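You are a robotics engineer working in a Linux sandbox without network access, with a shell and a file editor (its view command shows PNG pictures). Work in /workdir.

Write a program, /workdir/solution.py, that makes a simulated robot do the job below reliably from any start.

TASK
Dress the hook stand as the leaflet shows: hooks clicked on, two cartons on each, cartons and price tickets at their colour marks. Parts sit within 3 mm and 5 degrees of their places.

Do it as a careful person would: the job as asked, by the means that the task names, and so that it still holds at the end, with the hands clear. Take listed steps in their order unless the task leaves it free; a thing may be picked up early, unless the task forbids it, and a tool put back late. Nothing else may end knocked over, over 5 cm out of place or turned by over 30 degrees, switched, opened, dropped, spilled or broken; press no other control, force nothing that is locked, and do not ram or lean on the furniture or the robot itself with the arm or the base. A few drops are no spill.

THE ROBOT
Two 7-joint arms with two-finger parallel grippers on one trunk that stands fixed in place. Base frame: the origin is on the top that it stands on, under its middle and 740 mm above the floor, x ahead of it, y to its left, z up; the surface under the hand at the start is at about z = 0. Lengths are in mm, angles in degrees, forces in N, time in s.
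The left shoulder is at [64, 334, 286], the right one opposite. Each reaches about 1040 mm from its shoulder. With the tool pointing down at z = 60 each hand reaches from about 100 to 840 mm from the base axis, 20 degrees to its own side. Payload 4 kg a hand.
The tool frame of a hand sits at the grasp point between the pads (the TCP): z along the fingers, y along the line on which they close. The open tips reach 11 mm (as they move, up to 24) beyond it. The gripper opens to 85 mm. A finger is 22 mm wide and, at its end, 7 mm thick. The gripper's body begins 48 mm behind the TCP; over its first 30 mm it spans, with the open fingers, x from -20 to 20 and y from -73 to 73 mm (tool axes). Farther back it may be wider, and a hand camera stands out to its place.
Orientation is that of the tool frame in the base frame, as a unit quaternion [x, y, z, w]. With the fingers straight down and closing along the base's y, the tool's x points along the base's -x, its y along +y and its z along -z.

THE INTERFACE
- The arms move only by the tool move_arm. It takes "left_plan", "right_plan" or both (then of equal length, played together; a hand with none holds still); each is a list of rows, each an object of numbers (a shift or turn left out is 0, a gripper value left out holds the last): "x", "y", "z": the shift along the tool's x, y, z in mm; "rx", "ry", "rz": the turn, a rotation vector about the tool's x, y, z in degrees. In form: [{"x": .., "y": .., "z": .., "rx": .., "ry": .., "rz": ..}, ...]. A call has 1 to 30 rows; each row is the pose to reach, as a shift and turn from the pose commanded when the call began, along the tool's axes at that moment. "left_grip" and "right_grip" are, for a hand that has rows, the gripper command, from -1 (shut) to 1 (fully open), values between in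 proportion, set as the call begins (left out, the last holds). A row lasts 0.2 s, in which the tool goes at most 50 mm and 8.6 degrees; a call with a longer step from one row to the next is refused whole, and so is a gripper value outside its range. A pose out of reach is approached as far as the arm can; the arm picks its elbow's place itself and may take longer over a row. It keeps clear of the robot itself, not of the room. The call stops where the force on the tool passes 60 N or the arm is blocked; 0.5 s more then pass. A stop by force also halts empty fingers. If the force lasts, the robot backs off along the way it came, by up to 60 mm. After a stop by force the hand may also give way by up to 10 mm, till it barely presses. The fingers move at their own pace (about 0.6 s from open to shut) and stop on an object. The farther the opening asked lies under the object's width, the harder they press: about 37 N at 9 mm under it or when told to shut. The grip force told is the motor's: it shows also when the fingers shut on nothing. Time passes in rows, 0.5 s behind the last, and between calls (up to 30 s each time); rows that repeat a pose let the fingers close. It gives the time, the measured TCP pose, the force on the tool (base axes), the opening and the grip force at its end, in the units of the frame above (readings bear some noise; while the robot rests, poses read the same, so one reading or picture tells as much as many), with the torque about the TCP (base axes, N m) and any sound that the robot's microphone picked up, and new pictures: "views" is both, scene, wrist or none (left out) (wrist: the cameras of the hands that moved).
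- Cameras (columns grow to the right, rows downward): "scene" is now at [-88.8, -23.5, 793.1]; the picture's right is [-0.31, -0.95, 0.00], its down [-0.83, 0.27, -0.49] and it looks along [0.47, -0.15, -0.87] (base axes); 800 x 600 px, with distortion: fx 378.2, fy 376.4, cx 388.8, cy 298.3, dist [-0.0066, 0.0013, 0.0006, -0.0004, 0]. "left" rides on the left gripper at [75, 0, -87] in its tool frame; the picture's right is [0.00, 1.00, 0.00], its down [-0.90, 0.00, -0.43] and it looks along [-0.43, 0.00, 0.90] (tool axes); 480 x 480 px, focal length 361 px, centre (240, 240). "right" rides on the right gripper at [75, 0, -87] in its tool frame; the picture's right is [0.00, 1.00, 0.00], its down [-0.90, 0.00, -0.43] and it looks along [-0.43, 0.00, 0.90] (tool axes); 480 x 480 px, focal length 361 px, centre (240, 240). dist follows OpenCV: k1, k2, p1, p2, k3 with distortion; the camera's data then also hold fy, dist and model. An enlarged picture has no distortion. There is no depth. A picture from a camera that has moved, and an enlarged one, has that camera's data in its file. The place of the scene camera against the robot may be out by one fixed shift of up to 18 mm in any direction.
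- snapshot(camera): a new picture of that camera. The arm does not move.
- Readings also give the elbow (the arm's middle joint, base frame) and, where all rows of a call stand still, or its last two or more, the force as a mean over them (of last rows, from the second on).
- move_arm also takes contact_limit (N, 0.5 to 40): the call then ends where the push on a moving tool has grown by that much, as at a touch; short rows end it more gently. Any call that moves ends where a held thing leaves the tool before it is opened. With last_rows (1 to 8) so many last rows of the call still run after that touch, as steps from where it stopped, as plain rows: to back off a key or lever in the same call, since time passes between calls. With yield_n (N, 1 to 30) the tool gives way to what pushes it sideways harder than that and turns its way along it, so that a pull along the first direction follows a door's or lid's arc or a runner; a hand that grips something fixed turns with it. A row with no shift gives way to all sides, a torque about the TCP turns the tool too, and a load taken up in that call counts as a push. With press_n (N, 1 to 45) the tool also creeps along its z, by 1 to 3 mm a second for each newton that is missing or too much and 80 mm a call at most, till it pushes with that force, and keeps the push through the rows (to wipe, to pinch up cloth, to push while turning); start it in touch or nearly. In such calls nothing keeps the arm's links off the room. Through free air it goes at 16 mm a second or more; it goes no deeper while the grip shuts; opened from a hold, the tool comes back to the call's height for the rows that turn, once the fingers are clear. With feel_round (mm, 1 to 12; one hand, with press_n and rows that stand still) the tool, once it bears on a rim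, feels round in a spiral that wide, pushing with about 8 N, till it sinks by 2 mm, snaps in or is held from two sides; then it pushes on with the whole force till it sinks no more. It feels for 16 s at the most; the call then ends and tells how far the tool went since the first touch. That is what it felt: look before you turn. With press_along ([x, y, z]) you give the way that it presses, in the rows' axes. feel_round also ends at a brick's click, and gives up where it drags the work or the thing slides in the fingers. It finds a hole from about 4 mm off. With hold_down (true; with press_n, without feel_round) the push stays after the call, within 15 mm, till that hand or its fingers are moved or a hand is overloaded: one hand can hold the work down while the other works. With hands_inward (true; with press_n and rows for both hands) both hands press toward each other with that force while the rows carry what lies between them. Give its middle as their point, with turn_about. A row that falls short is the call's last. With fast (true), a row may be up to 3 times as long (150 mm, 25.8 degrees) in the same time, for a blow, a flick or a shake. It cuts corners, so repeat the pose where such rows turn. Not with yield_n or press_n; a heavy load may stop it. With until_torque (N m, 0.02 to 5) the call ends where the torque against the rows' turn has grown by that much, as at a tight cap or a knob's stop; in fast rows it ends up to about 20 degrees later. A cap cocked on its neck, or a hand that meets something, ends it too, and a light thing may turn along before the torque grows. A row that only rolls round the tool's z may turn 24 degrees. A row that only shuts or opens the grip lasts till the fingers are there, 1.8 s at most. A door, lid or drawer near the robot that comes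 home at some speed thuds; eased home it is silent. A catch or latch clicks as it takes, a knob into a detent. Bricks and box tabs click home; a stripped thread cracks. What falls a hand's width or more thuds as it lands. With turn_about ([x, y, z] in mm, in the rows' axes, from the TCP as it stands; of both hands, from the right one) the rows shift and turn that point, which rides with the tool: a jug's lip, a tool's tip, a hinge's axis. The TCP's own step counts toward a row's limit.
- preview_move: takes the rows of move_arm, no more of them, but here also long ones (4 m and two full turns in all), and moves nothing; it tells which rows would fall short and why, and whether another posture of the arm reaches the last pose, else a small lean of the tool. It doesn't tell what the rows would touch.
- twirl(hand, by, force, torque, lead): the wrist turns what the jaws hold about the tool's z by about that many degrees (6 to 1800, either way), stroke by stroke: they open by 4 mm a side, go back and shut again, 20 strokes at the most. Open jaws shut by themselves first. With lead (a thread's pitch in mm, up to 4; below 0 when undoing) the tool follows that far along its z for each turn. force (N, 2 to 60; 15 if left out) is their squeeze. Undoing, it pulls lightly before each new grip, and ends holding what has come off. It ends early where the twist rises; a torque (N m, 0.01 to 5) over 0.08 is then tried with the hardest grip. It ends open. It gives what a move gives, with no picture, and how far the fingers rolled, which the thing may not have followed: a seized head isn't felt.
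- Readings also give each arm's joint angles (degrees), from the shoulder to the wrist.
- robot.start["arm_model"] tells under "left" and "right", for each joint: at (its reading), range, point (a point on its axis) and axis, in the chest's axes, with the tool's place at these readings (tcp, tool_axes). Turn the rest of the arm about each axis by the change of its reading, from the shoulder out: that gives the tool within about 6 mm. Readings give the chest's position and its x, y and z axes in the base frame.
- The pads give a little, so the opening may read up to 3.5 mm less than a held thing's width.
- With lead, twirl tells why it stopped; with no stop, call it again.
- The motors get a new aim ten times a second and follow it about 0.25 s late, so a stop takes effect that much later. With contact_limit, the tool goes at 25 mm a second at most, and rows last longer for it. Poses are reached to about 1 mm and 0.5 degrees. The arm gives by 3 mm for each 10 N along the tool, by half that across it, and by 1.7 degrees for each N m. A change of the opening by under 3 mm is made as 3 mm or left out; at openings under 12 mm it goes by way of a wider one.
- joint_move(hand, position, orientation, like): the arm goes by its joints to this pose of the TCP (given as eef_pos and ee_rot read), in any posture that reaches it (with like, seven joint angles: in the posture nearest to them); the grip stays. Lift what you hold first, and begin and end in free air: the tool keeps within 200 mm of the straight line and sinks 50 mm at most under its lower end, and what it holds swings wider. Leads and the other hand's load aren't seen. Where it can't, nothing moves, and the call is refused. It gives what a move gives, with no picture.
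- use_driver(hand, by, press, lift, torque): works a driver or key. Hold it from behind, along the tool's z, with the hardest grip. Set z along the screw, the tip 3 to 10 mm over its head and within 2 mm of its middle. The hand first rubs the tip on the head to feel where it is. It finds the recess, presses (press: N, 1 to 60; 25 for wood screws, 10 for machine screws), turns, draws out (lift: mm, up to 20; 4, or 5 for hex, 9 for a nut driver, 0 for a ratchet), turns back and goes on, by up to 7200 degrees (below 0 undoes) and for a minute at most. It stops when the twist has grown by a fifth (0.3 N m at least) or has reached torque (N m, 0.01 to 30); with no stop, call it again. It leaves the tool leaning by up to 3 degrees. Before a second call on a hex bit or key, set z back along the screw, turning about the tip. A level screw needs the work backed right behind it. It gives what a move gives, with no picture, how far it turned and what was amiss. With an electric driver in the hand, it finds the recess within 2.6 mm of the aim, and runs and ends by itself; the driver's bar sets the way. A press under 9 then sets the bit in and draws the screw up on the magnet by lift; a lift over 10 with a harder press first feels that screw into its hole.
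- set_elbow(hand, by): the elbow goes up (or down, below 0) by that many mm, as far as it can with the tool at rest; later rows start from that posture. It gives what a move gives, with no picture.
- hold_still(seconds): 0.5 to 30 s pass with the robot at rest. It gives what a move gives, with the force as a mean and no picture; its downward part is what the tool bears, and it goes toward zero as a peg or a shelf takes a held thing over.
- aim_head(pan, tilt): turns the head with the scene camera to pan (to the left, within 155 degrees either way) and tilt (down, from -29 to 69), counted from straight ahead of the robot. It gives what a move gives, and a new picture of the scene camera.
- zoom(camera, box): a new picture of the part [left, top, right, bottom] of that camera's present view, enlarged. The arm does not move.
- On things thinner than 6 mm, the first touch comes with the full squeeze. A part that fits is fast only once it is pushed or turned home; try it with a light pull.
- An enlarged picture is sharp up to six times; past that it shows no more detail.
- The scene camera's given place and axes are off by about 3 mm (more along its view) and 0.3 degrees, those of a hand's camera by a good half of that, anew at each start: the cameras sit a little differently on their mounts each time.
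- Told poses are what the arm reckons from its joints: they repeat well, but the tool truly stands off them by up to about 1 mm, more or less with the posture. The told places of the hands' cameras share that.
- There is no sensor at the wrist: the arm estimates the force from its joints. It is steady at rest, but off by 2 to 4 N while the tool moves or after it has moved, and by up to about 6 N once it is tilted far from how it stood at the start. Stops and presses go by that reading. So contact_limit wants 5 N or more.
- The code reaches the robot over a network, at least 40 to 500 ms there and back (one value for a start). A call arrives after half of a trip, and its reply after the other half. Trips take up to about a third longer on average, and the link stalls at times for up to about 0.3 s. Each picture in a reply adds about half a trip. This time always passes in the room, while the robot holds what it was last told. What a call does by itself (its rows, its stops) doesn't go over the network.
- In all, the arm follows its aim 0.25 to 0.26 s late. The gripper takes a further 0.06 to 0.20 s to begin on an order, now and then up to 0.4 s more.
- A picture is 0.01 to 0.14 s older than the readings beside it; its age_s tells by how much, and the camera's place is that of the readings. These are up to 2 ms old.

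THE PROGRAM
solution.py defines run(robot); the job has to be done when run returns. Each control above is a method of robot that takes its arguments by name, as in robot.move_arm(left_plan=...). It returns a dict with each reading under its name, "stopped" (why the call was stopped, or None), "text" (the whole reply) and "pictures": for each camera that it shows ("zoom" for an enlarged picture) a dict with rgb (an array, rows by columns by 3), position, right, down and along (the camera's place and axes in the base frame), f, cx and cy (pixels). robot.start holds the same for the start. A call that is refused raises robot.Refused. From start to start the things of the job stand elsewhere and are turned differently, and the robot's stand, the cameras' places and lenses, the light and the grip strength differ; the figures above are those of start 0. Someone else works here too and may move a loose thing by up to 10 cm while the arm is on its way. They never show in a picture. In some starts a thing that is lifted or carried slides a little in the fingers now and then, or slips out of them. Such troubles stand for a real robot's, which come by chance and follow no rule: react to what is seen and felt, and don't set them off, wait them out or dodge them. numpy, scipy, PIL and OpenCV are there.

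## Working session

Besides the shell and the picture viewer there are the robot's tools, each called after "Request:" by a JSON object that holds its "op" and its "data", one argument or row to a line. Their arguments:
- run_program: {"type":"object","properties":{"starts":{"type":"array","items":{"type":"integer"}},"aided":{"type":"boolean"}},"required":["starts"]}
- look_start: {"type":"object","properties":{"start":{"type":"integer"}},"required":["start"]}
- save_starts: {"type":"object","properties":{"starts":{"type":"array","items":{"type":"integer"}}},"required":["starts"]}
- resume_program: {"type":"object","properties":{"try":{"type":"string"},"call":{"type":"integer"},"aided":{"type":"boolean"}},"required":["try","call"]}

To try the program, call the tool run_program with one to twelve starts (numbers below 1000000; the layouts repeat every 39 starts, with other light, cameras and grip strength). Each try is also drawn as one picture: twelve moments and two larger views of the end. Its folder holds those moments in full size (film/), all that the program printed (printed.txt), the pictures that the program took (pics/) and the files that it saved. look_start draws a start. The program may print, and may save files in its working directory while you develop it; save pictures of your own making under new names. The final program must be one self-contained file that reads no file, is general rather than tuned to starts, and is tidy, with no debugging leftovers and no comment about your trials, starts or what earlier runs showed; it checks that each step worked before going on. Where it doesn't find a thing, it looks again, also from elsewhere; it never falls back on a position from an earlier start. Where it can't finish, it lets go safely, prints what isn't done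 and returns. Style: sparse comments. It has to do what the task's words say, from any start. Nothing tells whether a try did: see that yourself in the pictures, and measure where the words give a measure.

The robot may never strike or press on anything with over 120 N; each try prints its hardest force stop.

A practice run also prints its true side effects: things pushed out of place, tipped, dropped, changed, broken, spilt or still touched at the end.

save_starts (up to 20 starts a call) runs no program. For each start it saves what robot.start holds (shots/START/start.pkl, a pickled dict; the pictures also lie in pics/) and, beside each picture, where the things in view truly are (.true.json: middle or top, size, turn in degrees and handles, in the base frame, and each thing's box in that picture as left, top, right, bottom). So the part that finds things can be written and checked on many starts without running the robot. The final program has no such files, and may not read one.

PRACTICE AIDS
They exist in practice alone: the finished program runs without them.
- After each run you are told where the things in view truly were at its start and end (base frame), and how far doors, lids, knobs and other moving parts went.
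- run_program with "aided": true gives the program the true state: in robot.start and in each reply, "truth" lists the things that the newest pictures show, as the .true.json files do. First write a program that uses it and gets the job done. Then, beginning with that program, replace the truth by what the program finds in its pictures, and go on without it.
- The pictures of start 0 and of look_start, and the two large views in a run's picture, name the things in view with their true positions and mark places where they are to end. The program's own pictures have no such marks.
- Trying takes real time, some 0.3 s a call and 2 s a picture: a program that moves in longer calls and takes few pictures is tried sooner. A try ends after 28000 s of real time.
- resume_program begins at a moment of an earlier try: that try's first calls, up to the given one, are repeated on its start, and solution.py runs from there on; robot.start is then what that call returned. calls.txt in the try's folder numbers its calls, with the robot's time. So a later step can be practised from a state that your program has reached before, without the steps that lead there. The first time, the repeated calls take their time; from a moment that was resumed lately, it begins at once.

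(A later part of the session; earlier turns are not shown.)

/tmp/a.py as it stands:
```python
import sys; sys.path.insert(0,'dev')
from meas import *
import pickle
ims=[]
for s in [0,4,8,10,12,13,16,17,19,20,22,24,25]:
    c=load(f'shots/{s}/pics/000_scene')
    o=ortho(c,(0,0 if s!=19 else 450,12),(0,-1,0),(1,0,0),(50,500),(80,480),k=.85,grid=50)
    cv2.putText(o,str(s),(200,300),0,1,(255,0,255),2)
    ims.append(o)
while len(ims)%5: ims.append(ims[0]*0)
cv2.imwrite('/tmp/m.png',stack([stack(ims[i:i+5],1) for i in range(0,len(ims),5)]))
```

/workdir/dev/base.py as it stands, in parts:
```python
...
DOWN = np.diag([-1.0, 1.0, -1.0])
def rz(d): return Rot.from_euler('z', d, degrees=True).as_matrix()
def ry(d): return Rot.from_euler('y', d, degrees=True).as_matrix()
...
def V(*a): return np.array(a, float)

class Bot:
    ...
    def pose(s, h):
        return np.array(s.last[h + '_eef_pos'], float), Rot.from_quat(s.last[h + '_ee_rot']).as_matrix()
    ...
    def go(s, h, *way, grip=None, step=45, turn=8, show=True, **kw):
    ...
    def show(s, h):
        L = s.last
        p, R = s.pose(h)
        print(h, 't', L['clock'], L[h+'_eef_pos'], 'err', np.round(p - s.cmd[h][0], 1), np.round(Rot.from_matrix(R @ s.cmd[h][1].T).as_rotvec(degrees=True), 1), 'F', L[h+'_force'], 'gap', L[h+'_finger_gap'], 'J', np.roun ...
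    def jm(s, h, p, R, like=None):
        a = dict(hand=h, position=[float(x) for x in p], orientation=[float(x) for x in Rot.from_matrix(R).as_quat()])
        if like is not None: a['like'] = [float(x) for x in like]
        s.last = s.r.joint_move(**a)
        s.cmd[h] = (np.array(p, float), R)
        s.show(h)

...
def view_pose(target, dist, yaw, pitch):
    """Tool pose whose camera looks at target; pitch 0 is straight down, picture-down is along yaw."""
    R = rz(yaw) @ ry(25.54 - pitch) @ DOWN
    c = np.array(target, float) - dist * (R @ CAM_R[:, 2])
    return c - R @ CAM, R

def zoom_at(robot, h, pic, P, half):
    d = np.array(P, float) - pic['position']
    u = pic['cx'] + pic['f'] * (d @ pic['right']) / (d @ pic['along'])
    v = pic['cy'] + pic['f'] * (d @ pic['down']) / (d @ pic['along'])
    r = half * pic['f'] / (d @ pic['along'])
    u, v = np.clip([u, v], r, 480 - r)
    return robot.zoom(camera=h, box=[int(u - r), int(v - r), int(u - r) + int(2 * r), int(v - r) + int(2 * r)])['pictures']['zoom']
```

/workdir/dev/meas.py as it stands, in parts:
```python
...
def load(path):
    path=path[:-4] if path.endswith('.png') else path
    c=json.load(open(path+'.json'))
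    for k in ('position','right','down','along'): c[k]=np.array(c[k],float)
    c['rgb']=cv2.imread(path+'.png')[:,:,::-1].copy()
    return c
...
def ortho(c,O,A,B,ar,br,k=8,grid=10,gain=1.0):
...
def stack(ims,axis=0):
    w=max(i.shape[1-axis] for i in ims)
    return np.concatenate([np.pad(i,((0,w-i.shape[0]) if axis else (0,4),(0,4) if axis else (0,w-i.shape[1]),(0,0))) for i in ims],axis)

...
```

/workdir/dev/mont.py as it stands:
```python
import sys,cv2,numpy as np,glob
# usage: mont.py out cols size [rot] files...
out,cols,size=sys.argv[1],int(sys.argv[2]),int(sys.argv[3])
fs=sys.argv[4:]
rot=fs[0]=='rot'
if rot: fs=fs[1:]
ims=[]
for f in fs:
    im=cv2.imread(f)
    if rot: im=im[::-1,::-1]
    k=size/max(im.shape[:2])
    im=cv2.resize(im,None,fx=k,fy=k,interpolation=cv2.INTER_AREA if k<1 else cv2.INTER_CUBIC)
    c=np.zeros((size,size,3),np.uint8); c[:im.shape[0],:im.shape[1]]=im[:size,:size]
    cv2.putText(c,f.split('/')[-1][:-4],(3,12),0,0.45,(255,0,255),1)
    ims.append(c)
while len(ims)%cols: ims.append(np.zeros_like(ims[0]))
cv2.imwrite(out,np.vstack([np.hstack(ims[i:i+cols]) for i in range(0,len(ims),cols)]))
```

View /tmp/m.png

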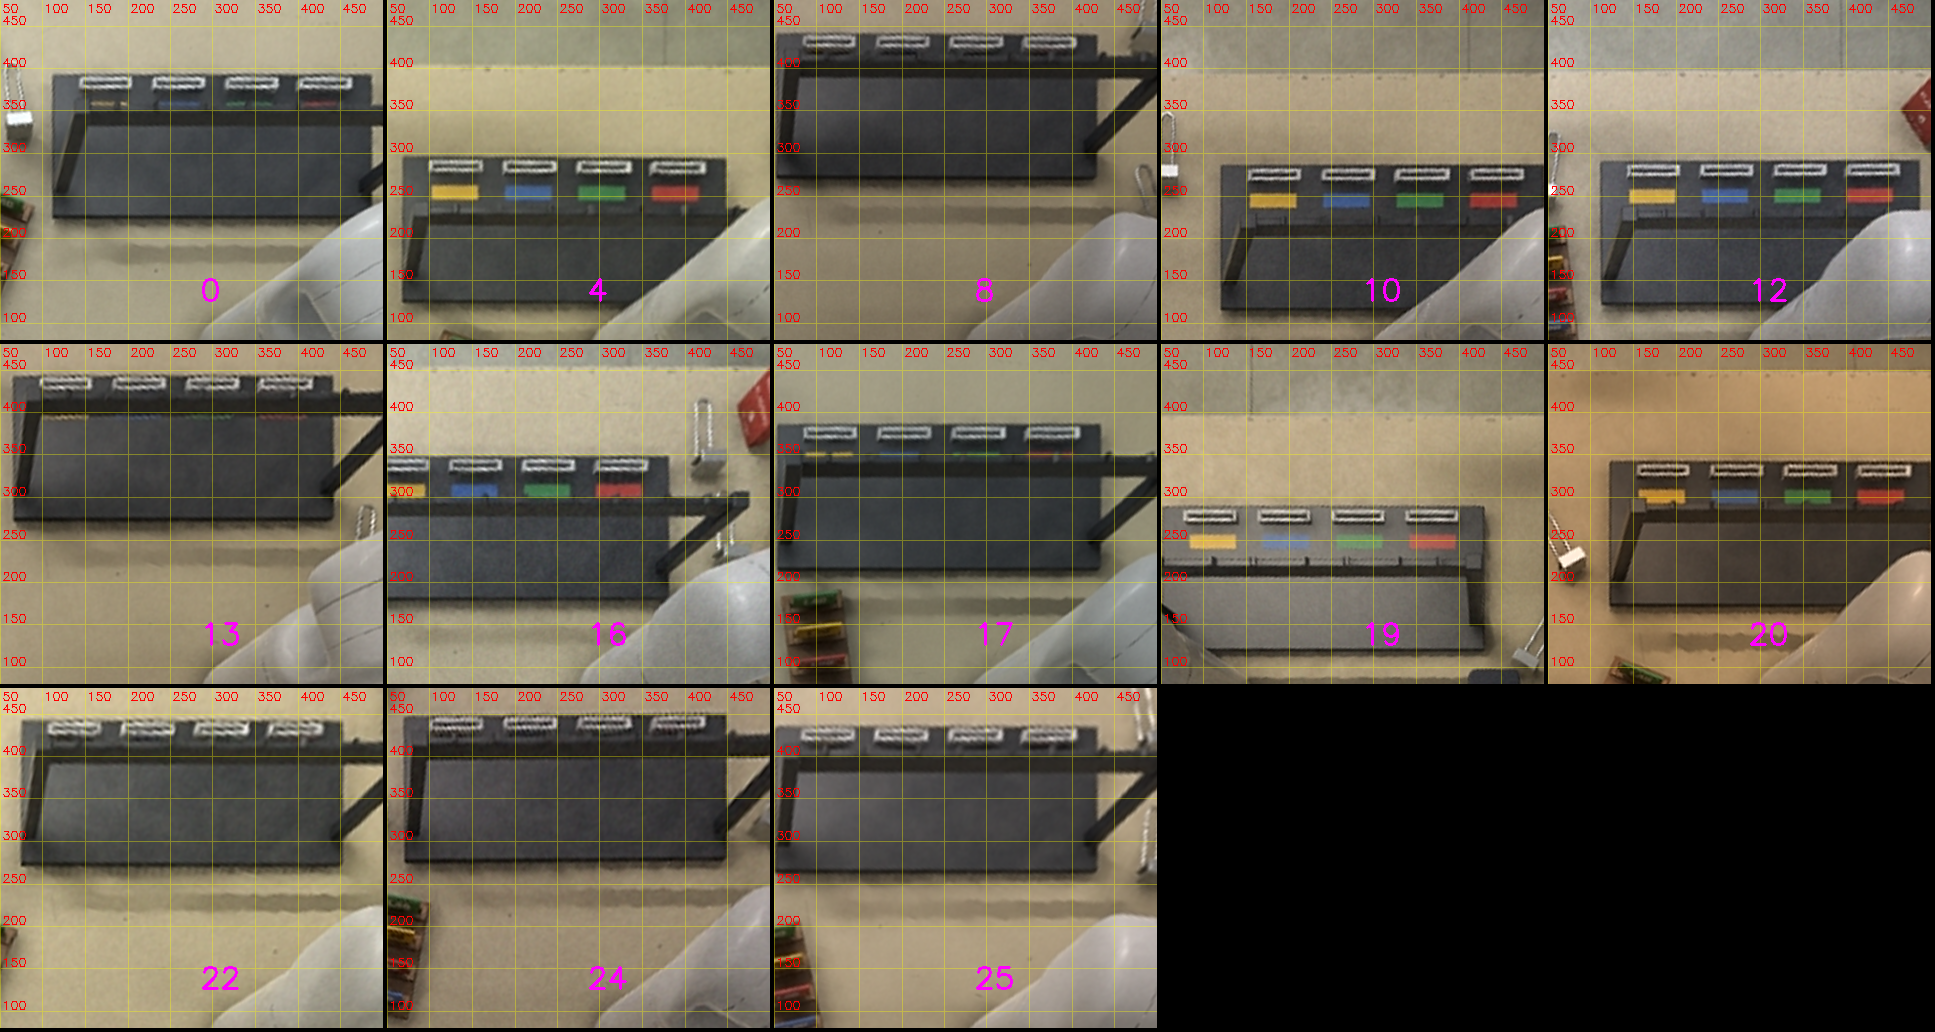

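```bash
cd /workdir; cat > dev/kin.py <<'E'

def turn(axis, a):
    x, y, z = axis
    K = np.array([[0, -z, y], [z, 0, -x], [-y, x, 0]])
    return np.eye(3) + math.sin(a) * K + (1 - math.cos(a)) * K @ K

class Kin:
    def __init__(s, m, chest):
        s.at = np.array(m['at']); s.lim = np.array(m['range'])
        s.pt = np.array(m['point']) + chest; s.ax = np.array(m['axis']); s.ax /= np.linalg.norm(s.ax, axis=1)[:, None]
        s.tcp = np.array(m['tcp']) + chest; s.R = np.array(m['tool_axes']).T
    def fk(s, q):
        R, t = np.eye(3), np.zeros(3); pts, axs = [], []
        for i in range(7):
            pts.append(R @ s.pt[i] + t); axs.append(R @ s.ax[i])
            Q = turn(s.ax[i], math.radians(q[i] - s.at[i]))
            t = t + R @ (s.pt[i] - Q @ s.pt[i]); R = R @ Q
        return R @ s.tcp + t, R @ s.R, np.array(pts), np.array(axs)
    def ik(s, p, R, q, n=60):
        q = np.array(q, float); mid = s.lim.mean(1); half = (s.lim[:, 1] - s.lim[:, 0]) / 2
        for it in range(n):
            c, C, pts, axs = s.fk(q)
            e = np.r_[(p - c) / 300, Rot.from_matrix(R @ C.T).as_rotvec()]
            J = np.vstack([np.cross(axs, c - pts).T / 300, axs.T])
            Ji = J.T @ np.linalg.inv(J @ J.T + 1e-3 * np.eye(6))
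            u = (q - mid) / half
            g = -np.sign(u) * np.abs(u) ** 7 * (0.3 if it < n - 10 else 0)
            dq = Ji @ e + g - Ji @ (J @ g)
            dq *= min(1, 0.4 / max(np.abs(dq).max(), 1e-9))
            q = np.clip(q + np.degrees(dq), s.lim[:, 0], s.lim[:, 1])
        return q, np.linalg.norm(e) * 300
E
cat dev/base.py dev/kin.py > /tmp/a.py; cat >> /tmp/a.py <<'E'
import pickle
d=pickle.load(open('shots/12/start.pkl','rb'))
K=Kin(d['arm_model']['right'],np.array(d['chest position']))
print(K.fk(d['right_joint angles'])[0],d['right_eef_pos'])
print(np.linalg.norm(np.diff(K.fk(np.zeros(7))[2],axis=0),axis=1), K.fk(np.zeros(7))[2].round(1),K.fk(np.zeros(7))[3].round(2),K.fk(np.zeros(7))[0])
for name,x,z in [('hook',155,190),('hookup',155,225),('cart',182,135),('cartfront',260,145),('tick',273,50),('hookfar',305,190),('cartfar',410,145),('tickfar',423,50)]:
  for y in (-429,-343,-257,-171,-71):
    out=[]
    for lean in (0,10,20,30,40,50):
        R=ry(lean)@rz(180)@DOWN
        az=np.degrees(np.arctan2(y+330,x-60+309*np.sin(np.radians(lean))))
        best=None
        for sw in (0,-40,40):
            q,e=K.ik(V(x,y,z),R,[az+sw,20,sw,110,0,60,-az])
            m=np.minimum(q-K.lim[:,0],K.lim[:,1]-q).min() if e<1 else -e
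            if best is None or m>best[0]: best=(m,q)
        out.append('%4.0f(%3d,%3d,%3d)'%(best[0],best[1][2],best[1][3],best[1][5]))
    print(name,y,*out)
E
python3 /tmp/a.py
```

```text
[ 387.11299542 -493.73012521  366.37107263] [387.1, -493.6, 366.7]
[128.41362856 210.4882182  210.52341912 208.5692451  105.90193577
 167.4       ] [[  60.1 -330.   157.5]
 [  60.1 -335.4  285.8]
 [  60.1 -341.7  496.2]
 [  60.1 -335.4  706.6]
 [  60.1 -329.   915.1]
 [  60.2 -328.8 1021. ]
 [  60.2 -328.7 1188.4]] [[ 0.  0.  1.]
 [-0.  1.  0.]
 [-0.  0. -1.]
 [-0.  1. -0.]
 [ 0. -0. -1.]
 [-0.  1. -0.]
 [-0. -0. -1.]] [  60.31832666 -328.7343567  1330.49587852]
hook -429    3(-32,142, 54)    7(-40,138, 56)   11(-41,134, 62)   15(-37,130, 70)   19(-31,126, 76)   22(-25,122, 82)
hook -343  -10(-27,145, 61)    3(-39,141, 61)    8(-44,137, 64)   12(-42,132, 69)   16(-37,128, 74)   20(-33,124, 79)
hook -257    1(-33,143, 58)    5(-42,139, 60)   10(-47,135, 63)   14(-45,131, 67)   18(-42,127, 71)   22(-39,123, 76)
hook -171    8(-42,136, 50)   12(-46,133, 55)   16(-47,129, 59)   19(-45,125, 64)   23(-43,121, 69)   27(-42,118, 74)
hook -71   20(-40,124, 49)   23(-42,121, 53)   27(-44,118, 57)   30(-44,115, 62)   33(-44,111, 67)   37(-44,108, 72)
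hookup -429    8(-28,136, 64)   12(-36,133, 65)   15(-39,129, 70)   19(-37,126, 77)   22(-32,123, 83)   25(-24,120, 88)
hookup -343    5(-22,140, 70)    9(-34,136, 71)   12(-41,132, 73)   16(-42,129, 77)   19(-38,125, 82)   22(-34,122, 86)
hookup -257    7(-27,138, 67)   10(-37,134, 71)   14(-44,131, 73)   17(-45,127, 75)   21(-43,124, 79)   24(-41,121, 83)
hookup -171   13(-38,131, 60)   16(-43,128, 64)   20(-47,125, 68)   23(-47,122, 72)   26(-46,119, 76)   29(-45,116, 80)
hookup -71   25(-41,120, 56)   27(-43,117, 60)   30(-45,114, 65)   33(-45,111, 69)   36(-46,109, 73)   39(-47,106, 77)
cart -429  -29(-47,145, 33)    3(-44,141, 42)    9(-38,136, 52)   14(-33,130, 60)   20(-28,125, 68)   25(-23,120, 76)
cart -343  -75(-44,145, 38)   -6(-50,145, 42)    6(-43,139, 50)   11(-38,133, 58)   17(-33,127, 66)   23(-29,122, 73)
cart -257  -50(-49,145, 35)    1(-49,143, 41)    7(-44,137, 48)   13(-40,131, 56)   19(-37,126, 63)   24(-34,120, 70)
cart -171    3(-46,141, 34)    8(-45,136, 40)   13(-43,131, 47)   19(-41,126, 54)   24(-39,120, 62)   29(-38,115, 69)
cart -71   16(-34,128, 38)   20(-38,124, 43)   25(-40,120, 49)   29(-41,115, 55)   34(-41,110, 62)   39(-41,106, 69)
cartfront -429    8(-43,137, 37)   15(-37,130, 48)   21(-33,123, 59)   28(-29,117, 69)   34(-24,110, 77)   35( 34,106, 81)
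cartfront -343    5(-46,140, 36)   12(-41,133, 47)   19(-36,126, 57)   26(-33,119, 67)   32(-30,113, 75)   35(  1,107, 82)
cartfront -257    6(-45,138, 37)   13(-41,131, 47)   20(-38,124, 56)   27(-36,118, 65)   33(-34,111, 74)   35(-31,105, 82)
cartfront -171   13(-40,132, 38)   19(-39,126, 47)   25(-38,119, 56)   32(-38,113, 65)   38(-37,107, 73)   36(-36,101, 81)
cartfront -71   24(-33,121, 43)   30(-36,115, 50)   35(-38,109, 58)   41(-39,103, 66)   43(-39, 97, 73)   35(-39, 92, 81)
tick -429    1(-16,143, 13)   10(-23,135, 29)   18(-24,126, 43)   26(-24,118, 55)   34(-22,110, 66)   41(  4,103, 72)
tick -343  -34(-13,145, 10)    7(-25,138, 27)   15(-27,129, 40)   24(-27,121, 52)   32(-26,112, 64)   40(-23,105, 74)
tick -257   -9(-15,145, 11)    8(-27,136, 26)   17(-29,128, 39)   25(-30,119, 51)   33(-30,111, 62)   41(-28,103, 72)
tick -171    6(-18,138, 17)   14(-27,130, 29)   22(-31,122, 40)   30(-33,114, 51)   38(-33,106, 62)   45(-31, 99, 72)
tick -71   19(-20,126, 25)   26(-28,119, 34)   33(-33,112, 44)   40(-35,104, 54)   47(-34, 97, 64)   43(-34, 90, 74)
hookfar -429   19(-41,126, 49)   26(-37,119, 60)   32(-33,112, 70)   38(  3,106, 77)   31( 35,101, 85)   23( 33, 95, 93)
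hookfar -343   16(-43,128, 48)   23(-39,121, 59)   30(-35,114, 69)   37(-32,108, 78)   31(  0,102, 85)   23(  1, 97, 94)
hookfar -257   18(-42,127, 48)   25(-39,120, 59)   32(-37,113, 68)   38(-35,106, 77)   31(-32,100, 85)   23(-30, 95, 93)
hookfar -171   23(-39,122, 50)   30(-39,115, 59)   36(-38,108, 68)   40(-37,102, 76)   32(-36, 96, 85)   24(-36, 90, 92)
hookfar -71   33(-35,112, 53)   39(-37,105, 61)   46(-38, 99, 69)   39(-39, 93, 77)   32(-39, 87, 85)   24(-40, 81, 92)
cartfar -429   30(-32,114, 45)   39(-31,105, 59)   47(  1, 97, 69)   36(  3, 89, 80)   25(  6, 80, 91)   14( 10, 72,102)
cartfar -343   28(-32,117, 44)   37(-32,108, 58)   46(-30, 99, 70)   37(  0, 91, 80)   26(  1, 82, 91)   15(  1, 74,102)
cartfar -257   29(-32,116, 45)   38(-33,106, 58)   47(-32, 97, 70)   36( -1, 89, 80)   25( -3, 81, 91)   15( -6, 72,102)
cartfar -171   34(-31,111, 47)   43(-33,102, 59)   47( -2, 94, 70)   35( -3, 85, 81)   24(-28, 76, 92)   14(-26, 67,103)
cartfar -71   43(-30,101, 52)   52(-33, 93, 62)   44( -3, 85, 73)   33(-32, 75, 84)   22(-31, 66, 94)   12(-32, 57,105)
tickfar -429   26(-21,118, 30)   36(-25,108, 46)   46(-25, 98, 60)   47(  2, 89, 70)   34(  4, 79, 83)   21(  7, 69, 95)
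tickfar -343   24(-21,120, 28)   34(-26,110, 44)   44(-27,100, 59)   48(  0, 91, 69)   35(  1, 81, 82)   22(  1, 71, 95)
tickfar -257   25(-21,119, 29)   35(-27,109, 44)   45(-28, 99, 58)   47( -1, 90, 69)   34( -2, 80, 82)   22( -4, 69, 95)
tickfar -171   30(-22,114, 32)   40(-28,105, 46)   50(-30, 95, 59)   45( -2, 85, 71)   33( -5, 75, 84)   20(-22, 64, 96)
tickfar -71   40(-23,105, 38)   49(-29, 95, 51)   55( -3, 86, 62)   42(-30, 76, 75)   29(-28, 65, 87)   17(-26, 54,100)
```

```bash
cd /workdir; cat dev/base.py dev/kin.py > solution.py; cat >> solution.py <<'E'
def T(p,R):
    M=np.eye(4);M[:3,:3]=R;M[:3,3]=p;return M
def pr(M): return M[:3,3],M[:3,:3]
def up(M,z,x=0): M=M.copy();M[2,3]+=z;M[0,3]+=x;return M
def g(mm): return mm/42.5-1
def grasp(tip,lean,reach):
    R=ry(lean)@rz(180)@DOWN
    return T(np.array(tip,float)-reach*R[:,2],R)
def run(robot):
    b=Bot(robot);h='right'
    b.go('left',(V(300,450,400),None))
    b.go(h,(V(330,-500,350),rz(90)@DOWN),(V(400,-300,350),rz(180)@DOWN))
    # hook
    X=T(V(365,-65,0.6)+rz(7)@V(-42,0,0),rz(7)@ry(5))
    G=grasp((0,0,19.5),20,23.7)
    b.go(h,pr(up(X@G,230)),pr(up(X@G,60)),grip=g(45))
    b.go(h,pr(X@G),step=15,contact_limit=10,views='wrist')
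    b.go(h,pr(X@G),grip=-1)
    b.go(h,pr(up(X@G,200)),views='wrist')
    Y=T(V(255,-300+129,150),np.eye(3))
    b.go(h,pr(up(Y@G,60)),pr(up(Y@G,30)),views='wrist')
    b.go(h,pr(up(Y@G,13.5)),step=3,contact_limit=8,views='wrist')
    b.go(h,(None,None),(None,None),grip=g(42))
    b.go(h,pr(up(Y@G,45)),views='wrist')
    b.go(h,(None,None),grip=-1)
    P=Y@grasp((-10.3,0,28+3.8),20,24.2)
    b.go(h,pr(up(P,18)))
    for z in (8,4,2,0,-2,-4,-6,-8,-10):
        r=b.go(h,pr(up(P,z)),step=2)
        if 'click' in r['text']: break
    b.go(h,pr(up(P,60)),views='both')
    # carton (hair tie at 284,-619 yaw 81)
    X=T(V(284,-619,0),rz(81-90))
    G=grasp((-3,0,48),15,20.4)
    b.go(h,pr(up(P,140)),(V(380,-400,330),rz(180)@DOWN),pr(up(X@G,200)),pr(up(X@G,60)),grip=g(66))
    b.go(h,pr(X@G),step=15,contact_limit=10,views='wrist')
    b.go(h,pr(X@G),grip=-1)
    b.go(h,pr(up(X@G,130)),views='wrist')
    Y=T(V(255+27.3,-300+129,66.8),np.eye(3))
    b.go(h,(V(400,-560,220),None),pr(up(Y@G,120,80)),pr(up(Y@G,3.5+6,70)),views='wrist')
    b.go(h,pr(up(Y@G,3.5,0)),step=6,contact_limit=8,views='wrist')
    b.go(h,pr(up(Y@G,0.3,0)),step=2)
    b.go(h,(None,None),(None,None),grip=g(62))
    b.go(h,pr(up(Y@G,80,20)),views='both')
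    # ticket (hair tie at 199,-37 yaw 69)
    X=T(V(199,-37,8),rz(69-90))
    G=grasp((-5,0,25),40,21.3)
    b.go(h,pr(up(Y@G,200,20)),pr(up(X@G,230)),pr(up(X@G,50)),grip=g(62))
    b.go(h,pr(X@G),step=15,contact_limit=10,views='wrist')
    b.go(h,pr(X@G),grip=-1)
    b.go(h,pr(up(X@G,100)),views='wrist')
    Y=T(V(255+118,-300+129,12),np.eye(3))
    b.go(h,(V(400,-70,150),None),pr(up(Y@G,60,50)),pr(up(Y@G,16,0)),views='wrist')
    b.go(h,pr(up(Y@G,0.5)),step=3,contact_limit=8,views='wrist')
    b.go(h,(None,None),(None,None),grip=g(62))
    b.go(h,pr(up(Y@G,60,70)),views='both')
E
```

```text
(no output)
```

Request:
{"op": "run_program", "data": {
  "starts": [0]
}}

```text
start 0: the program ran to its end; ended at 72 s after 39 calls; force stops 1, the hardest at 60 N; side effects: hook stand was pushed out of place; hook stand is still touched; picture: runs/008_start0/film.png
truly, at the start (base frame, mm): plaster carton middle [433.0, -698.0, 49.0], turned -33.0 degrees; plaster carton middle [294.0, 147.0, 49.0], turned -141.0 degrees; plaster ticket middle [165.0, -24.0, 27.0], turned 69.0 degrees; floss carton middle [437.0, -3.0, 49.0], turned 138.0 degrees; floss carton middle [390.0, -616.0, 49.0], turned -67.0 degrees; floss ticket middle [232.0, -50.0, 27.0], turned 69.0 degrees; bud carton middle [355.0, -726.0, 49.0], turned 159.0 degrees; bud carton middle [355.0, 81.0, 49.0], turned -159.0 degrees; bud ticket middle [132.0, -11.0, 27.0], turned 69.0 degrees; hair tie carton middle [313.0, 249.0, 49.0], turned 47.0 degrees; hair tie carton middle [284.0, -619.0, 49.0], turned 81.0 degrees; hair tie ticket middle [199.0, -37.0, 27.0], turned 69.0 degrees; loop hook middle [413.0, -535.0, 11.0], turned 90.0 degrees; loop hook middle [245.0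, -539.0, 11.0], turned 75.0 degrees; loop hook middle [188.0, -618.0, 11.0], turned 97.0 degrees; loop hook middle [365.0, -65.0, 11.0], turned 97.0 degrees
truly, at the end (base frame, mm): plaster carton middle [433.0, -698.0, 49.0], turned -33.0 degrees; plaster carton middle [294.0, 147.0, 49.0], turned -141.0 degrees; plaster ticket middle [165.0, -24.0, 27.0], turned 69.0 degrees; floss carton middle [437.0, -3.0, 49.0], turned 138.0 degrees; floss carton middle [390.0, -616.0, 49.0], turned -67.0 degrees; floss ticket middle [232.0, -50.0, 27.0], turned 69.0 degrees; bud carton middle [355.0, -726.0, 49.0], turned 159.0 degrees; bud carton middle [355.0, 81.0, 49.0], turned -159.0 degrees; bud ticket middle [132.0, -11.0, 27.0], turned 69.0 degrees; hair tie carton middle [313.0, 249.0, 49.0], turned 47.0 degrees; hair tie carton middle [500.0, -259.0, 116.0], turned 45.0 degrees; hair tie ticket middle [381.0, -145.0, 19.0], turned 80.0 degrees; loop hook middle [188.0, -618.0, 11.0], turned 97.0 degrees; loop hook middle [513.0, -270.0, 165.0], turned 45.0 degrees; hook stand middle [429.0, -369.0, 90.0], turned 45.0 degrees; ticket holder middle [182.0, -30.0, 8.0], turned 69.0 degrees
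f: [160.0, -290.0]"]
right t 59.0 [208.2, -39.6, 99.0] err [ 1.1  0.5 -0.3] [-0.2  0.1 -0. ] F [0.0, 1.5, 1.1] gap 62.4 J [ 21  40 -17 115 -28  53 -36] stop None ["right joints allow a turn about the tool's z of: [190.0, -320.0]"]
right t 61.6 [208.5, -39.3, 49.2] err [ 1.4  0.8 -0.1] [-0.1 -0.  -0.2] F [0.0, 1.2, 1.4] gap 62.4 J [ 21  47 -17 116 -28  46 -32] stop None ["right joints allow a turn about the tool's z of: [170.0, -310.0]"]
right t 63.3 [208.6, -39.4, 49.4] err [1.5 0.7 0.1] [-0.2 -0.  -0. ] F [-0.9, 1.2, 0.9] gap 50.0 J [ 21  47 -17 116 -28  46 -32] stop None ["right joints allow a turn about the tool's z of: [170.0, -310.0]"]
right t 64.5 [208.4, -39.6, 149.4] err [1.3 0.5 0.1] [-0.1 -0.1 -0.2] F [1.9, 0.7, -0.1] gap 50.0 J [ 21  33 -17 113 -28  61 -39] stop None ["right joints allow a turn about the tool's z of: [180.0, -320.0]"]
right t 66.7 [402.8, -85.0, 155.3] err [0. 0. 0.] [0. 0. 0.] F [0.3, 1.6, 0.4] gap 50.0 J [ 14  48 -12  76 -14  89 -34] stop stopped in row 8 (right hand): the force on the tool passed its limit at 60 N (the readings are from after the stop); the commanded pose is now the measured one ["right joints allow a turn about the tool's z of: [180.0, -270.0]", 'stops so far: 1, the hardest at 60 N', 'stopped in row 8 (right hand): the force on the tool passed its limit at 60 N (the readings are from after the stop); the commanded pose is now the measured one']
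right t 69.3 [397.6, -99.3, 138.2] err [0. 0. 0.] [0. 0. 0.] F [-0.4, 1.5, 2.0] gap 50.0 J [ 14  49 -12  78 -12  87 -31] stop stopped in row 10 (right hand): the force on the tool changed by as much as was asked; the commanded pose now lies on the row's line, as far along as the tool got ["right joints allow a turn about the tool's z of: [180.0, -270.0]", 'stops so far: 1, the hardest at 60 N', "stopped in row 10 (right hand): the force on the tool changed by as much as was asked; the commanded pose now lies on the row's line, as far along as the tool got"]
right t 70.9 [398.1, -97.8, 138.3] err [0.5 1.5 0.1] [ 0.2 -0.  -0.2] F [-2.1, 2.2, 3.0] gap 61.6 J [ 14  49 -12  78 -12  87 -32] stop None ["right joints allow a turn about the tool's z of: [180.0, -270.0]", 'heard: thud', 'stops so far: 1, the hardest at 60 N']
right t 72.1 [451.9, -160.1, 126.1] err [ 0.2 10.9 12.8] [-3.3 -3.1  0.7] F [-9.8, 19.3, 29.8] gap 62.8 J [ 13  54 -10  68  -2  94 -22] stop None ["right joints allow a turn about the tool's z of: [190.0, -240.0]", 'stops so far: 1, the hardest at 60 N']
```

```bash
cd /workdir; d=$(ls -d runs/*|tail -1); cut -c1-230 $d/printed.txt | sed 's/"right joints allow.*\]"//' ; python3 dev/mont.py /tmp/m.png 5 380 rot $(ls $d/pics/*right.png | grep -v 000_ | head -15)
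```

```text
left t 4.4 [299.8, 449.5, 400.7] err [-0.2 -0.5  0.7] [0.1 0.  0. ] F [1.0, -0.3, 0.0] gap 85.2 J [ 62 -24  57  97  20  96 175] stop None ["left joints allow a turn about the tool's z of: [30.0, -360.0]"]
right t 9.8 [399.4, -299.5, 350.1] err [-0.6  0.5  0.1] [-0.1  0.2  0. ] F [-0.2, -0.2, 1.1] gap 85.2 J [-14   5 -21  94   2  82  -7] stop None []
right t 12.3 [334.4, -68.7, 101.8] err [-0.5 -0.   0.3] [ 0.1  0.1 -0.1] F [0.0, 0.1, -0.3] gap 45.2 J [ 16  44 -30  95   7  66 -39] stop None []
right t 15.3 [334.6, -68.9, 41.4] err [-0.3 -0.2 -0.1] [ 0.1 -0.  -0.2] F [-0.3, -0.4, 1.5] gap 45.2 J [ 17  50 -27  97   9  58 -39] stop None []
right t 17.0 [334.5, -69.0, 41.3] err [-0.4 -0.3 -0.2] [ 0.2 -0.  -0.2] F [-0.3, 0.0, 0.7] gap 30.0 J [ 17  50 -27  97   9  58 -39] stop None []
right t 18.8 [335.0, -68.4, 242.1] err [0.1 0.3 0.6] [ 0.2 -0.  -0.2] F [0.3, 0.9, -0.5] gap 30.0 J [ 14  33 -33  85   2  86 -39] stop None []
right t 20.3 [262.3, -171.0, 222.0] err [-0.8  0.   0.2] [-0.1 -0.1  0.1] F [0.9, -0.4, 1.2] gap 30.0 J [  1  15 -32 112  -3  71 -32] stop None []
right t 21.9 [262.0, -171.6, 214.3] err [0. 0. 0.] [0. 0. 0.] F [-2.2, -1.1, 2.0] gap 30.0 J [  1  16 -32 113  -3  70 -32] stop stopped in row 5 (right hand): the force on the tool changed by as much as was asked; the commanded po
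right t 23.1 [262.7, -171.1, 214.7] err [0.7 0.5 0.4] [-0.1 -0.   0. ] F [-0.2, -0.3, 0.3] gap 42.4 J [  2  16 -32 113  -2  70 -32] stop None []
right t 23.9 [263.8, -170.3, 237.5] err [0.7 0.7 0.7] [-0.1 -0.1  0.1] F [-0.5, 0.7, -0.2] gap 42.4 J [  1  14 -32 110  -3  74 -32] stop None []
right t 25.1 [263.7, -170.2, 237.3] err [0.6 0.8 0.5] [-0.1  0.   0.1] F [-0.3, 0.9, -0.1] gap 0.0 J [  1  14 -32 110  -3  74 -32] stop None []
right t 25.9 [253.7, -170.8, 222.5] err [ 0.7  0.2 -0. ] [-0.1  0.   0.1] F [1.1, -0.3, 1.3] gap 0.0 J [  2  14 -32 113  -4  71 -32] stop None []
right t 27.5 [254.1, -170.8, 222.1] err [1.1 0.2 9.6] [-0.2 -0.1  0.2] F [-1.8, -2.9, 26.6] gap 0.0 J [  2  14 -32 113  -3  71 -32] stop None []
right t 28.5 [254.0, -170.5, 222.0] err [ 1.   0.5 13.5] [-0.2 -0.1  0.2] F [-3.5, -3.9, 37.9] gap 0.0 J [  2  14 -32 113  -3  71 -32] stop None []
right t 29.2 [253.9, -170.4, 221.8] err [ 0.9  0.6 15.3] [-0.3 -0.1  0.2] F [-4.2, -4.3, 43.9] gap 0.0 J [  2  14 -32 114  -3  71 -32] stop None []
right t 30.0 [253.8, -170.4, 221.6] err [ 0.8  0.6 17.1] [-0.3 -0.1  0.2] F [-5.1, -4.7, 49.4] gap 0.0 J [  2  14 -32 114  -3  71 -32] stop None []
right t 30.8 [253.7, -170.6, 221.3] err [ 0.7  0.4 18.8] [-0.3 -0.1  0.1] F [-5.8, -5.1, 55.0] gap 0.0 J [  2  14 -32 114  -3  71 -32] stop None []
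right t 31.6 [253.9, -171.1, 205.4] err [ 0.9 -0.1  4.9] [-0.2  0.   0. ] F [-0.3, -1.4, 15.9] gap 0.0 J [  2  16 -32 115  -3  68 -33] stop None [, 'heard: snap']
right t 32.4 [253.9, -171.1, 205.4] err [ 0.9 -0.1  6.9] [-0.3  0.   0.1] F [-2.3, -2.4, 23.8] gap 0.0 J [  2  16 -32 115  -3  68 -33] stop None []
right t 33.1 [253.9, -171.1, 205.3] err [ 0.9 -0.1  8.8] [-0.3  0.   0.2] F [-2.5, -3.0, 28.9] gap 0.0 J [  2  16 -32 115  -3  68 -33] stop None []
right t 33.9 [253.9, -171.0, 205.3] err [ 0.9  0.  10.8] [-0.3 -0.1  0.2] F [-3.4, -3.7, 32.6] gap 0.0 J [  2  16 -32 115  -3  68 -33] stop None []
right t 34.9 [254.2, -170.6, 264.7] err [1.2 0.4 0.2] [ 0.  -0.2  0.1] F [0.4, 1.4, -0.8] gap 0.0 J [  1  10 -32 109  -5  79 -31] stop None []
right t 39.2 [287.0, -618.7, 127.8] err [0.7 0.7 0.1] [ 0.1 -0.1 -0. ] F [-0.7, 0.6, 0.3] gap 66.4 J [-43  30   3 106   9  57  31] stop None []
right t 42.2 [286.5, -619.1, 67.4] err [ 0.2  0.3 -0.3] [ 0.1 -0.3 -0. ] F [-1.6, -0.4, 2.5] gap 66.4 J [-43  36   3 109   9  47  30] stop None []
right t 43.7 [286.8, -619.0, 69.0] err [0.5 0.4 1.3] [ 0.1 -0.3 -0. ] F [-1.8, 0.0, 4.4] gap 50.4 J [-43  36   3 109   9  48  30] stop None []
right t 44.9 [286.4, -618.7, 198.2] err [0.1 0.7 0.5] [-0.1 -0.4 -0. ] F [-1.5, 1.2, -1.8] gap 50.4 J [-43  23   3 100   8  68  33] stop None []
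right t 48.5 [356.1, -170.2, 144.5] err [1.5 0.8 0.5] [ 0.1 -0.1 -0. ] F [1.1, -0.1, 0.4] gap 50.4 J [ 11  27 -17 108   1  59 -27] stop None []
right t 51.9 [286.0, -170.6, 138.2] err [1.4 0.4 0.2] [ 0.1 -0.1 -0. ] F [1.5, 1.6, 0.9] gap 50.4 J [ 13  22 -18 120  -1  52 -30] stop None []
right t 53.0 [286.0, -170.6, 137.2] err [1.4 0.4 2.4] [-0.  -0.1 -0.1] F [0.4, 1.4, 7.4] gap 50.4 J [ 13  22 -18 120  -1  52 -30] stop None []
right t 54.8 [286.0, -170.6, 137.2] err [1.4 0.4 2.4] [ 0.1 -0.1 -0. ] F [0.8, 2.0, 1.9] gap 62.4 J [ 13  22 -18 120  -1  52 -30] stop None []
right t 55.8 [306.2, -170.5, 215.4] err [1.6 0.5 0.9] [ 0.2 -0.4 -0.1] F [1.6, 0.2, -0.9] gap 62.4 J [ 11  15 -18 110  -3  68 -28] stop None []
right t 59.0 [208.2, -39.6, 99.0] err [ 1.1  0.5 -0.3] [-0.2  0.1 -0. ] F [0.0, 1.5, 1.1] gap 62.4 J [ 21  40 -17 115 -28  53 -36] stop None []
right t 61.6 [208.5, -39.3, 49.2] err [ 1.4  0.8 -0.1] [-0.1 -0.  -0.2] F [0.0, 1.2, 1.4] gap 62.4 J [ 21  47 -17 116 -28  46 -32] stop None []
right t 63.3 [208.6, -39.4, 49.4] err [1.5 0.7 0.1] [-0.2 -0.  -0. ] F [-0.9, 1.2, 0.9] gap 50.0 J [ 21  47 -17 116 -28  46 -32] stop None []
right t 64.5 [208.4, -39.6, 149.4] err [1.3 0.5 0.1] [-0.1 -0.1 -0.2] F [1.9, 0.7, -0.1] gap 50.0 J [ 21  33 -17 113 -28  61 -39] stop None []
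right t 66.7 [402.8, -85.0, 155.3] err [0. 0. 0.] [0. 0. 0.] F [0.3, 1.6, 0.4] gap 50.0 J [ 14  48 -12  76 -14  89 -34] stop stopped in row 8 (right hand): the force on the tool passed its limit at 60 N (the readings are from afte
right t 69.3 [397.6, -99.3, 138.2] err [0. 0. 0.] [0. 0. 0.] F [-0.4, 1.5, 2.0] gap 50.0 J [ 14  49 -12  78 -12  87 -31] stop stopped in row 10 (right hand): the force on the tool changed by as much as was asked; the commanded pos
right t 70.9 [398.1, -97.8, 138.3] err [0.5 1.5 0.1] [ 0.2 -0.  -0.2] F [-2.1, 2.2, 3.0] gap 61.6 J [ 14  49 -12  78 -12  87 -32] stop None [, 'heard: thud', 'stops
right t 72.1 [451.9, -160.1, 126.1] err [ 0.2 10.9 12.8] [-3.3 -3.1  0.7] F [-9.8, 19.3, 29.8] gap 62.8 J [ 13  54 -10  68  -2  94 -22] stop None [, 'stops so far: 
```

View /tmp/m.png

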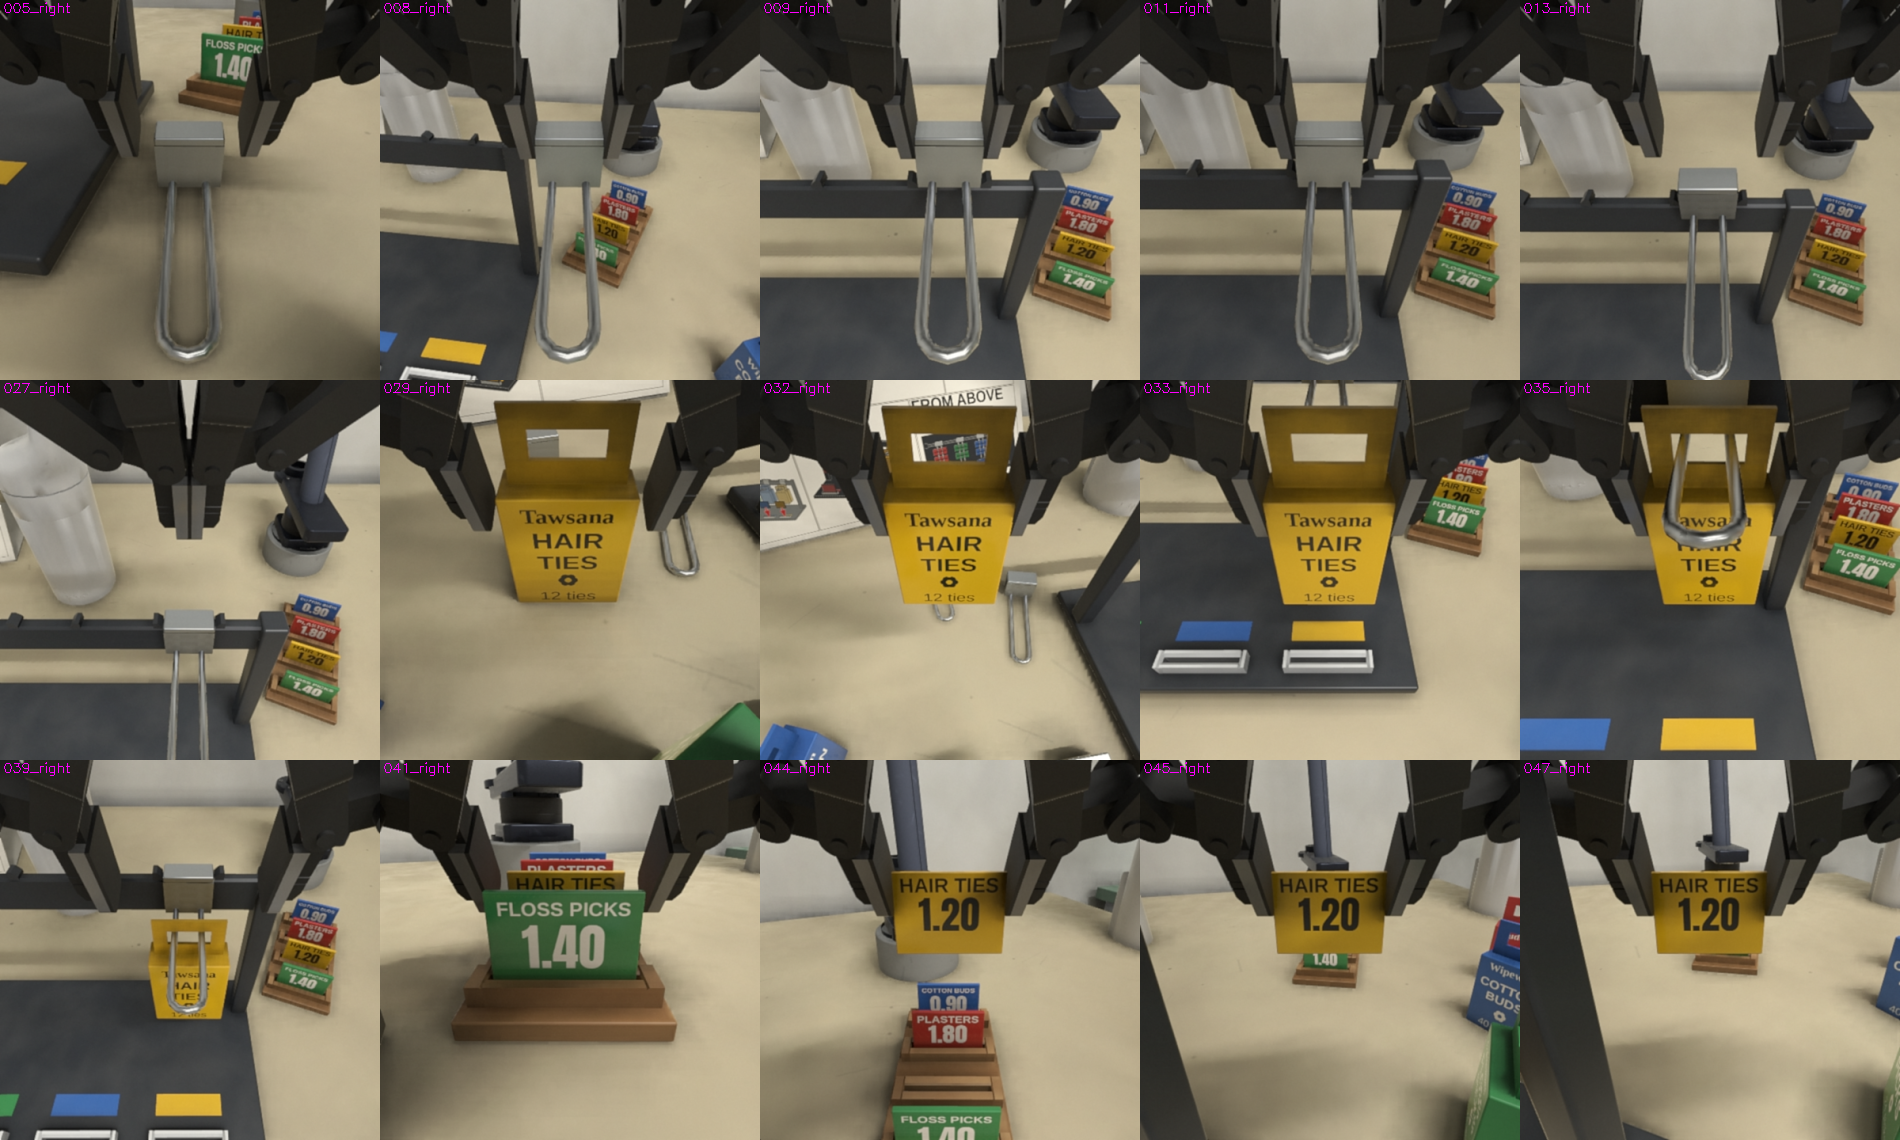

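```bash
cd /workdir; cat >> dev/base.py <<'E'

def T(p,R):
    M=np.eye(4);M[:3,:3]=R;M[:3,3]=p;return M
def pr(M): return M[:3,3],M[:3,:3]
def up(M,z,x=0): M=M.copy();M[2,3]+=z;M[0,3]+=x;return M
def g(mm): return mm/42.5-1
def grasp(tip,lean,reach):
    R=ry(lean)@rz(180)@DOWN
    return T(np.array(tip,float)-reach*R[:,2],R)
def servo(b,h,M,**kw):
    b.cmd[h]=b.pose(h)
    return b.go(h,pr(M),**kw)
E
sed -i "s/if not l.startswith(('left_','right_','chest','head','clock'))/if l.startswith('heard')/; s/'stop', L\['stopped'\],/'stop', (L['stopped'] or '')[:90],/" dev/base.py
cat dev/base.py > solution.py; cat >> solution.py <<'E'
def run(robot):
    b=Bot(robot);h='right'
    p,R=view_pose(V(430,-330,330),430,-90,80)
    b.go('left',(V(400,150,400),None))
    b.jm('left',p,R)
    b.go(h,(V(330,-500,350),rz(90)@DOWN),(V(430,-330,230),rz(90)@DOWN))
    for mm in (85,58,34,0):
        b.go(h,(None,None),grip=g(mm))
        pic=robot.snapshot(camera='left')['pictures']['left']
        zoom_at(robot,'left',pic,V(430,-330,320),125)
    b.go(h,(None,rz(180)@DOWN),grip=g(58))
    pic=robot.snapshot(camera='left')['pictures']['left']
    zoom_at(robot,'left',pic,V(450,-330,320),125)
    b.go(h,(None,rz(270)@DOWN),grip=g(58))
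    pic=robot.snapshot(camera='left')['pictures']['left']
    zoom_at(robot,'left',pic,V(430,-330,320),125)
E
```

```text
(no output)
```

Request:
{"op": "run_program", "data": {
  "starts": [0]
}}

```text
start 0: the program ran to its end; ended at 33 s after 21 calls; force stops 0; side effects: none; picture: runs/009_start0/film.png
truly, at the start (base frame, mm): plaster carton middle [433.0, -698.0, 49.0], turned -33.0 degrees; plaster carton middle [294.0, 147.0, 49.0], turned -141.0 degrees; plaster ticket middle [165.0, -24.0, 27.0], turned 69.0 degrees; floss carton middle [437.0, -3.0, 49.0], turned 138.0 degrees; floss carton middle [390.0, -616.0, 49.0], turned -67.0 degrees; floss ticket middle [232.0, -50.0, 27.0], turned 69.0 degrees; bud carton middle [355.0, -726.0, 49.0], turned 159.0 degrees; bud carton middle [355.0, 81.0, 49.0], turned -159.0 degrees; bud ticket middle [132.0, -11.0, 27.0], turned 69.0 degrees; hair tie carton middle [313.0, 249.0, 49.0], turned 47.0 degrees; hair tie carton middle [284.0, -619.0, 49.0], turned 81.0 degrees; hair tie ticket middle [199.0, -37.0, 27.0], turned 69.0 degrees; loop hook middle [413.0, -535.0, 11.0], turned 90.0 degrees; loop hook middle [245.0, -539.0, 11.0], turned 75.0 degrees; loop hook middle [188.0, -618.0, 11.0], turned 97.0 degrees; loop hook middle [365.0, -65.0, 11.0], turned 97.0 degrees
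truly, at the end (base frame, mm): plaster carton middle [433.0, -698.0, 49.0], turned -33.0 degrees; plaster carton middle [294.0, 147.0, 49.0], turned -141.0 degrees; plaster ticket middle [165.0, -24.0, 27.0], turned 69.0 degrees; floss carton middle [437.0, -3.0, 49.0], turned 138.0 degrees; floss carton middle [390.0, -616.0, 49.0], turned -67.0 degrees; floss ticket middle [232.0, -50.0, 27.0], turned 69.0 degrees; bud carton middle [355.0, -726.0, 49.0], turned 159.0 degrees; bud carton middle [355.0, 81.0, 49.0], turned -159.0 degrees; bud ticket middle [132.0, -11.0, 27.0], turned 69.0 degrees; hair tie carton middle [313.0, 249.0, 49.0], turned 47.0 degrees; hair tie carton middle [284.0, -619.0, 49.0], turned 81.0 degrees; hair tie ticket middle [199.0, -37.0, 27.0], turned 69.0 degrees; loop hook middle [413.0, -535.0, 11.0], turned 90.0 degrees; loop hook middle [245.0, -539.0, 11.0], turned 75.0 degrees; loop hook middle [188.0, -618.0, 11.0], turned 97.0 degrees; loop hook middle [365.0, -65.0, 11.0], turned 97.0 degrees
left t 2.3 [400.1, 149.9, 400.1] err [ 0.1 -0.1  0.1] [0. 0. 0.] F [4.0, -0.8, 1.1] gap 85.2 J [ 33  10   7  79  -1  92 153] stop  []
left t 15.7 [429.6, -20.6, 415.3] err [-0.4  0.3  0.2] [-0.1 -0.  -0.1] F [1.6, -0.7, 0.6] gap 85.2 J [ 17  12   3  97 -59  68 -82] stop  []
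right t 20.6 [429.2, -330.9, 230.2] err [-0.8 -0.9  0.2] [0.  0.  0.1] F [-1.1, -0.4, 1.8] gap 85.2 J [-15  14 -18 106   5  60 -95] stop  []
right t 22.1 [429.4, -329.9, 230.3] err [-0.6  0.1  0.3] [0.  0.  0.1] F [-1.0, -0.7, 1.6] gap 85.2 J [-15  14 -18 106   5  60 -95] stop  []
right t 23.5 [429.4, -330.0, 230.1] err [-0.6  0.   0.1] [0.  0.  0.1] F [-1.1, -0.8, 1.5] gap 58.0 J [-15  14 -18 106   5  60 -95] stop  []
right t 25.0 [429.4, -330.0, 230.1] err [-0.6  0.   0.1] [0.  0.  0.1] F [-1.1, -0.6, 1.7] gap 34.0 J [-15  14 -18 106   5  60 -95] stop  []
right t 26.4 [429.4, -330.0, 230.0] err [-0.6  0.   0. ] [0.  0.  0.1] F [-0.8, -0.7, 1.3] gap 0.0 J [-15  14 -18 106   5  60 -95] stop  []
right t 29.6 [429.3, -329.8, 229.5] err [-0.7  0.2 -0.5] [ 0.1 -0.1  0. ] F [0.5, 0.7, -0.2] gap 58.0 J [-28  17 -35 106  11  61 -11] stop  []
right t 32.8 [429.6, -330.3, 230.2] err [-0.4 -0.3  0.2] [ 0.2 -0.1  0.3] F [1.4, 1.3, 0.6] gap 58.0 J [-42  22 -57 105  20  63  69] stop  []
```

```bash
cd /workdir; d=$(ls -d runs/*|tail -1); cat > /tmp/a.py <<E
import sys,glob; sys.path.insert(0,'dev')
from meas import *
fs=sorted(glob.glob('$d/pics/*zoom.png'))
ims=[ortho(load(f),(430,-330,230),(1,0,0),(0,0,1),(-100,100) if i!=4 else (-70,130),(-30,210),k=3,grid=20,gain=1.6) for i,f in enumerate(fs)]
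cv2.imwrite('/tmp/m.png',stack([stack(ims[:3],1),stack(ims[3:],1)]))
E
python3 /tmp/a.py
```

```text
(no output)
```

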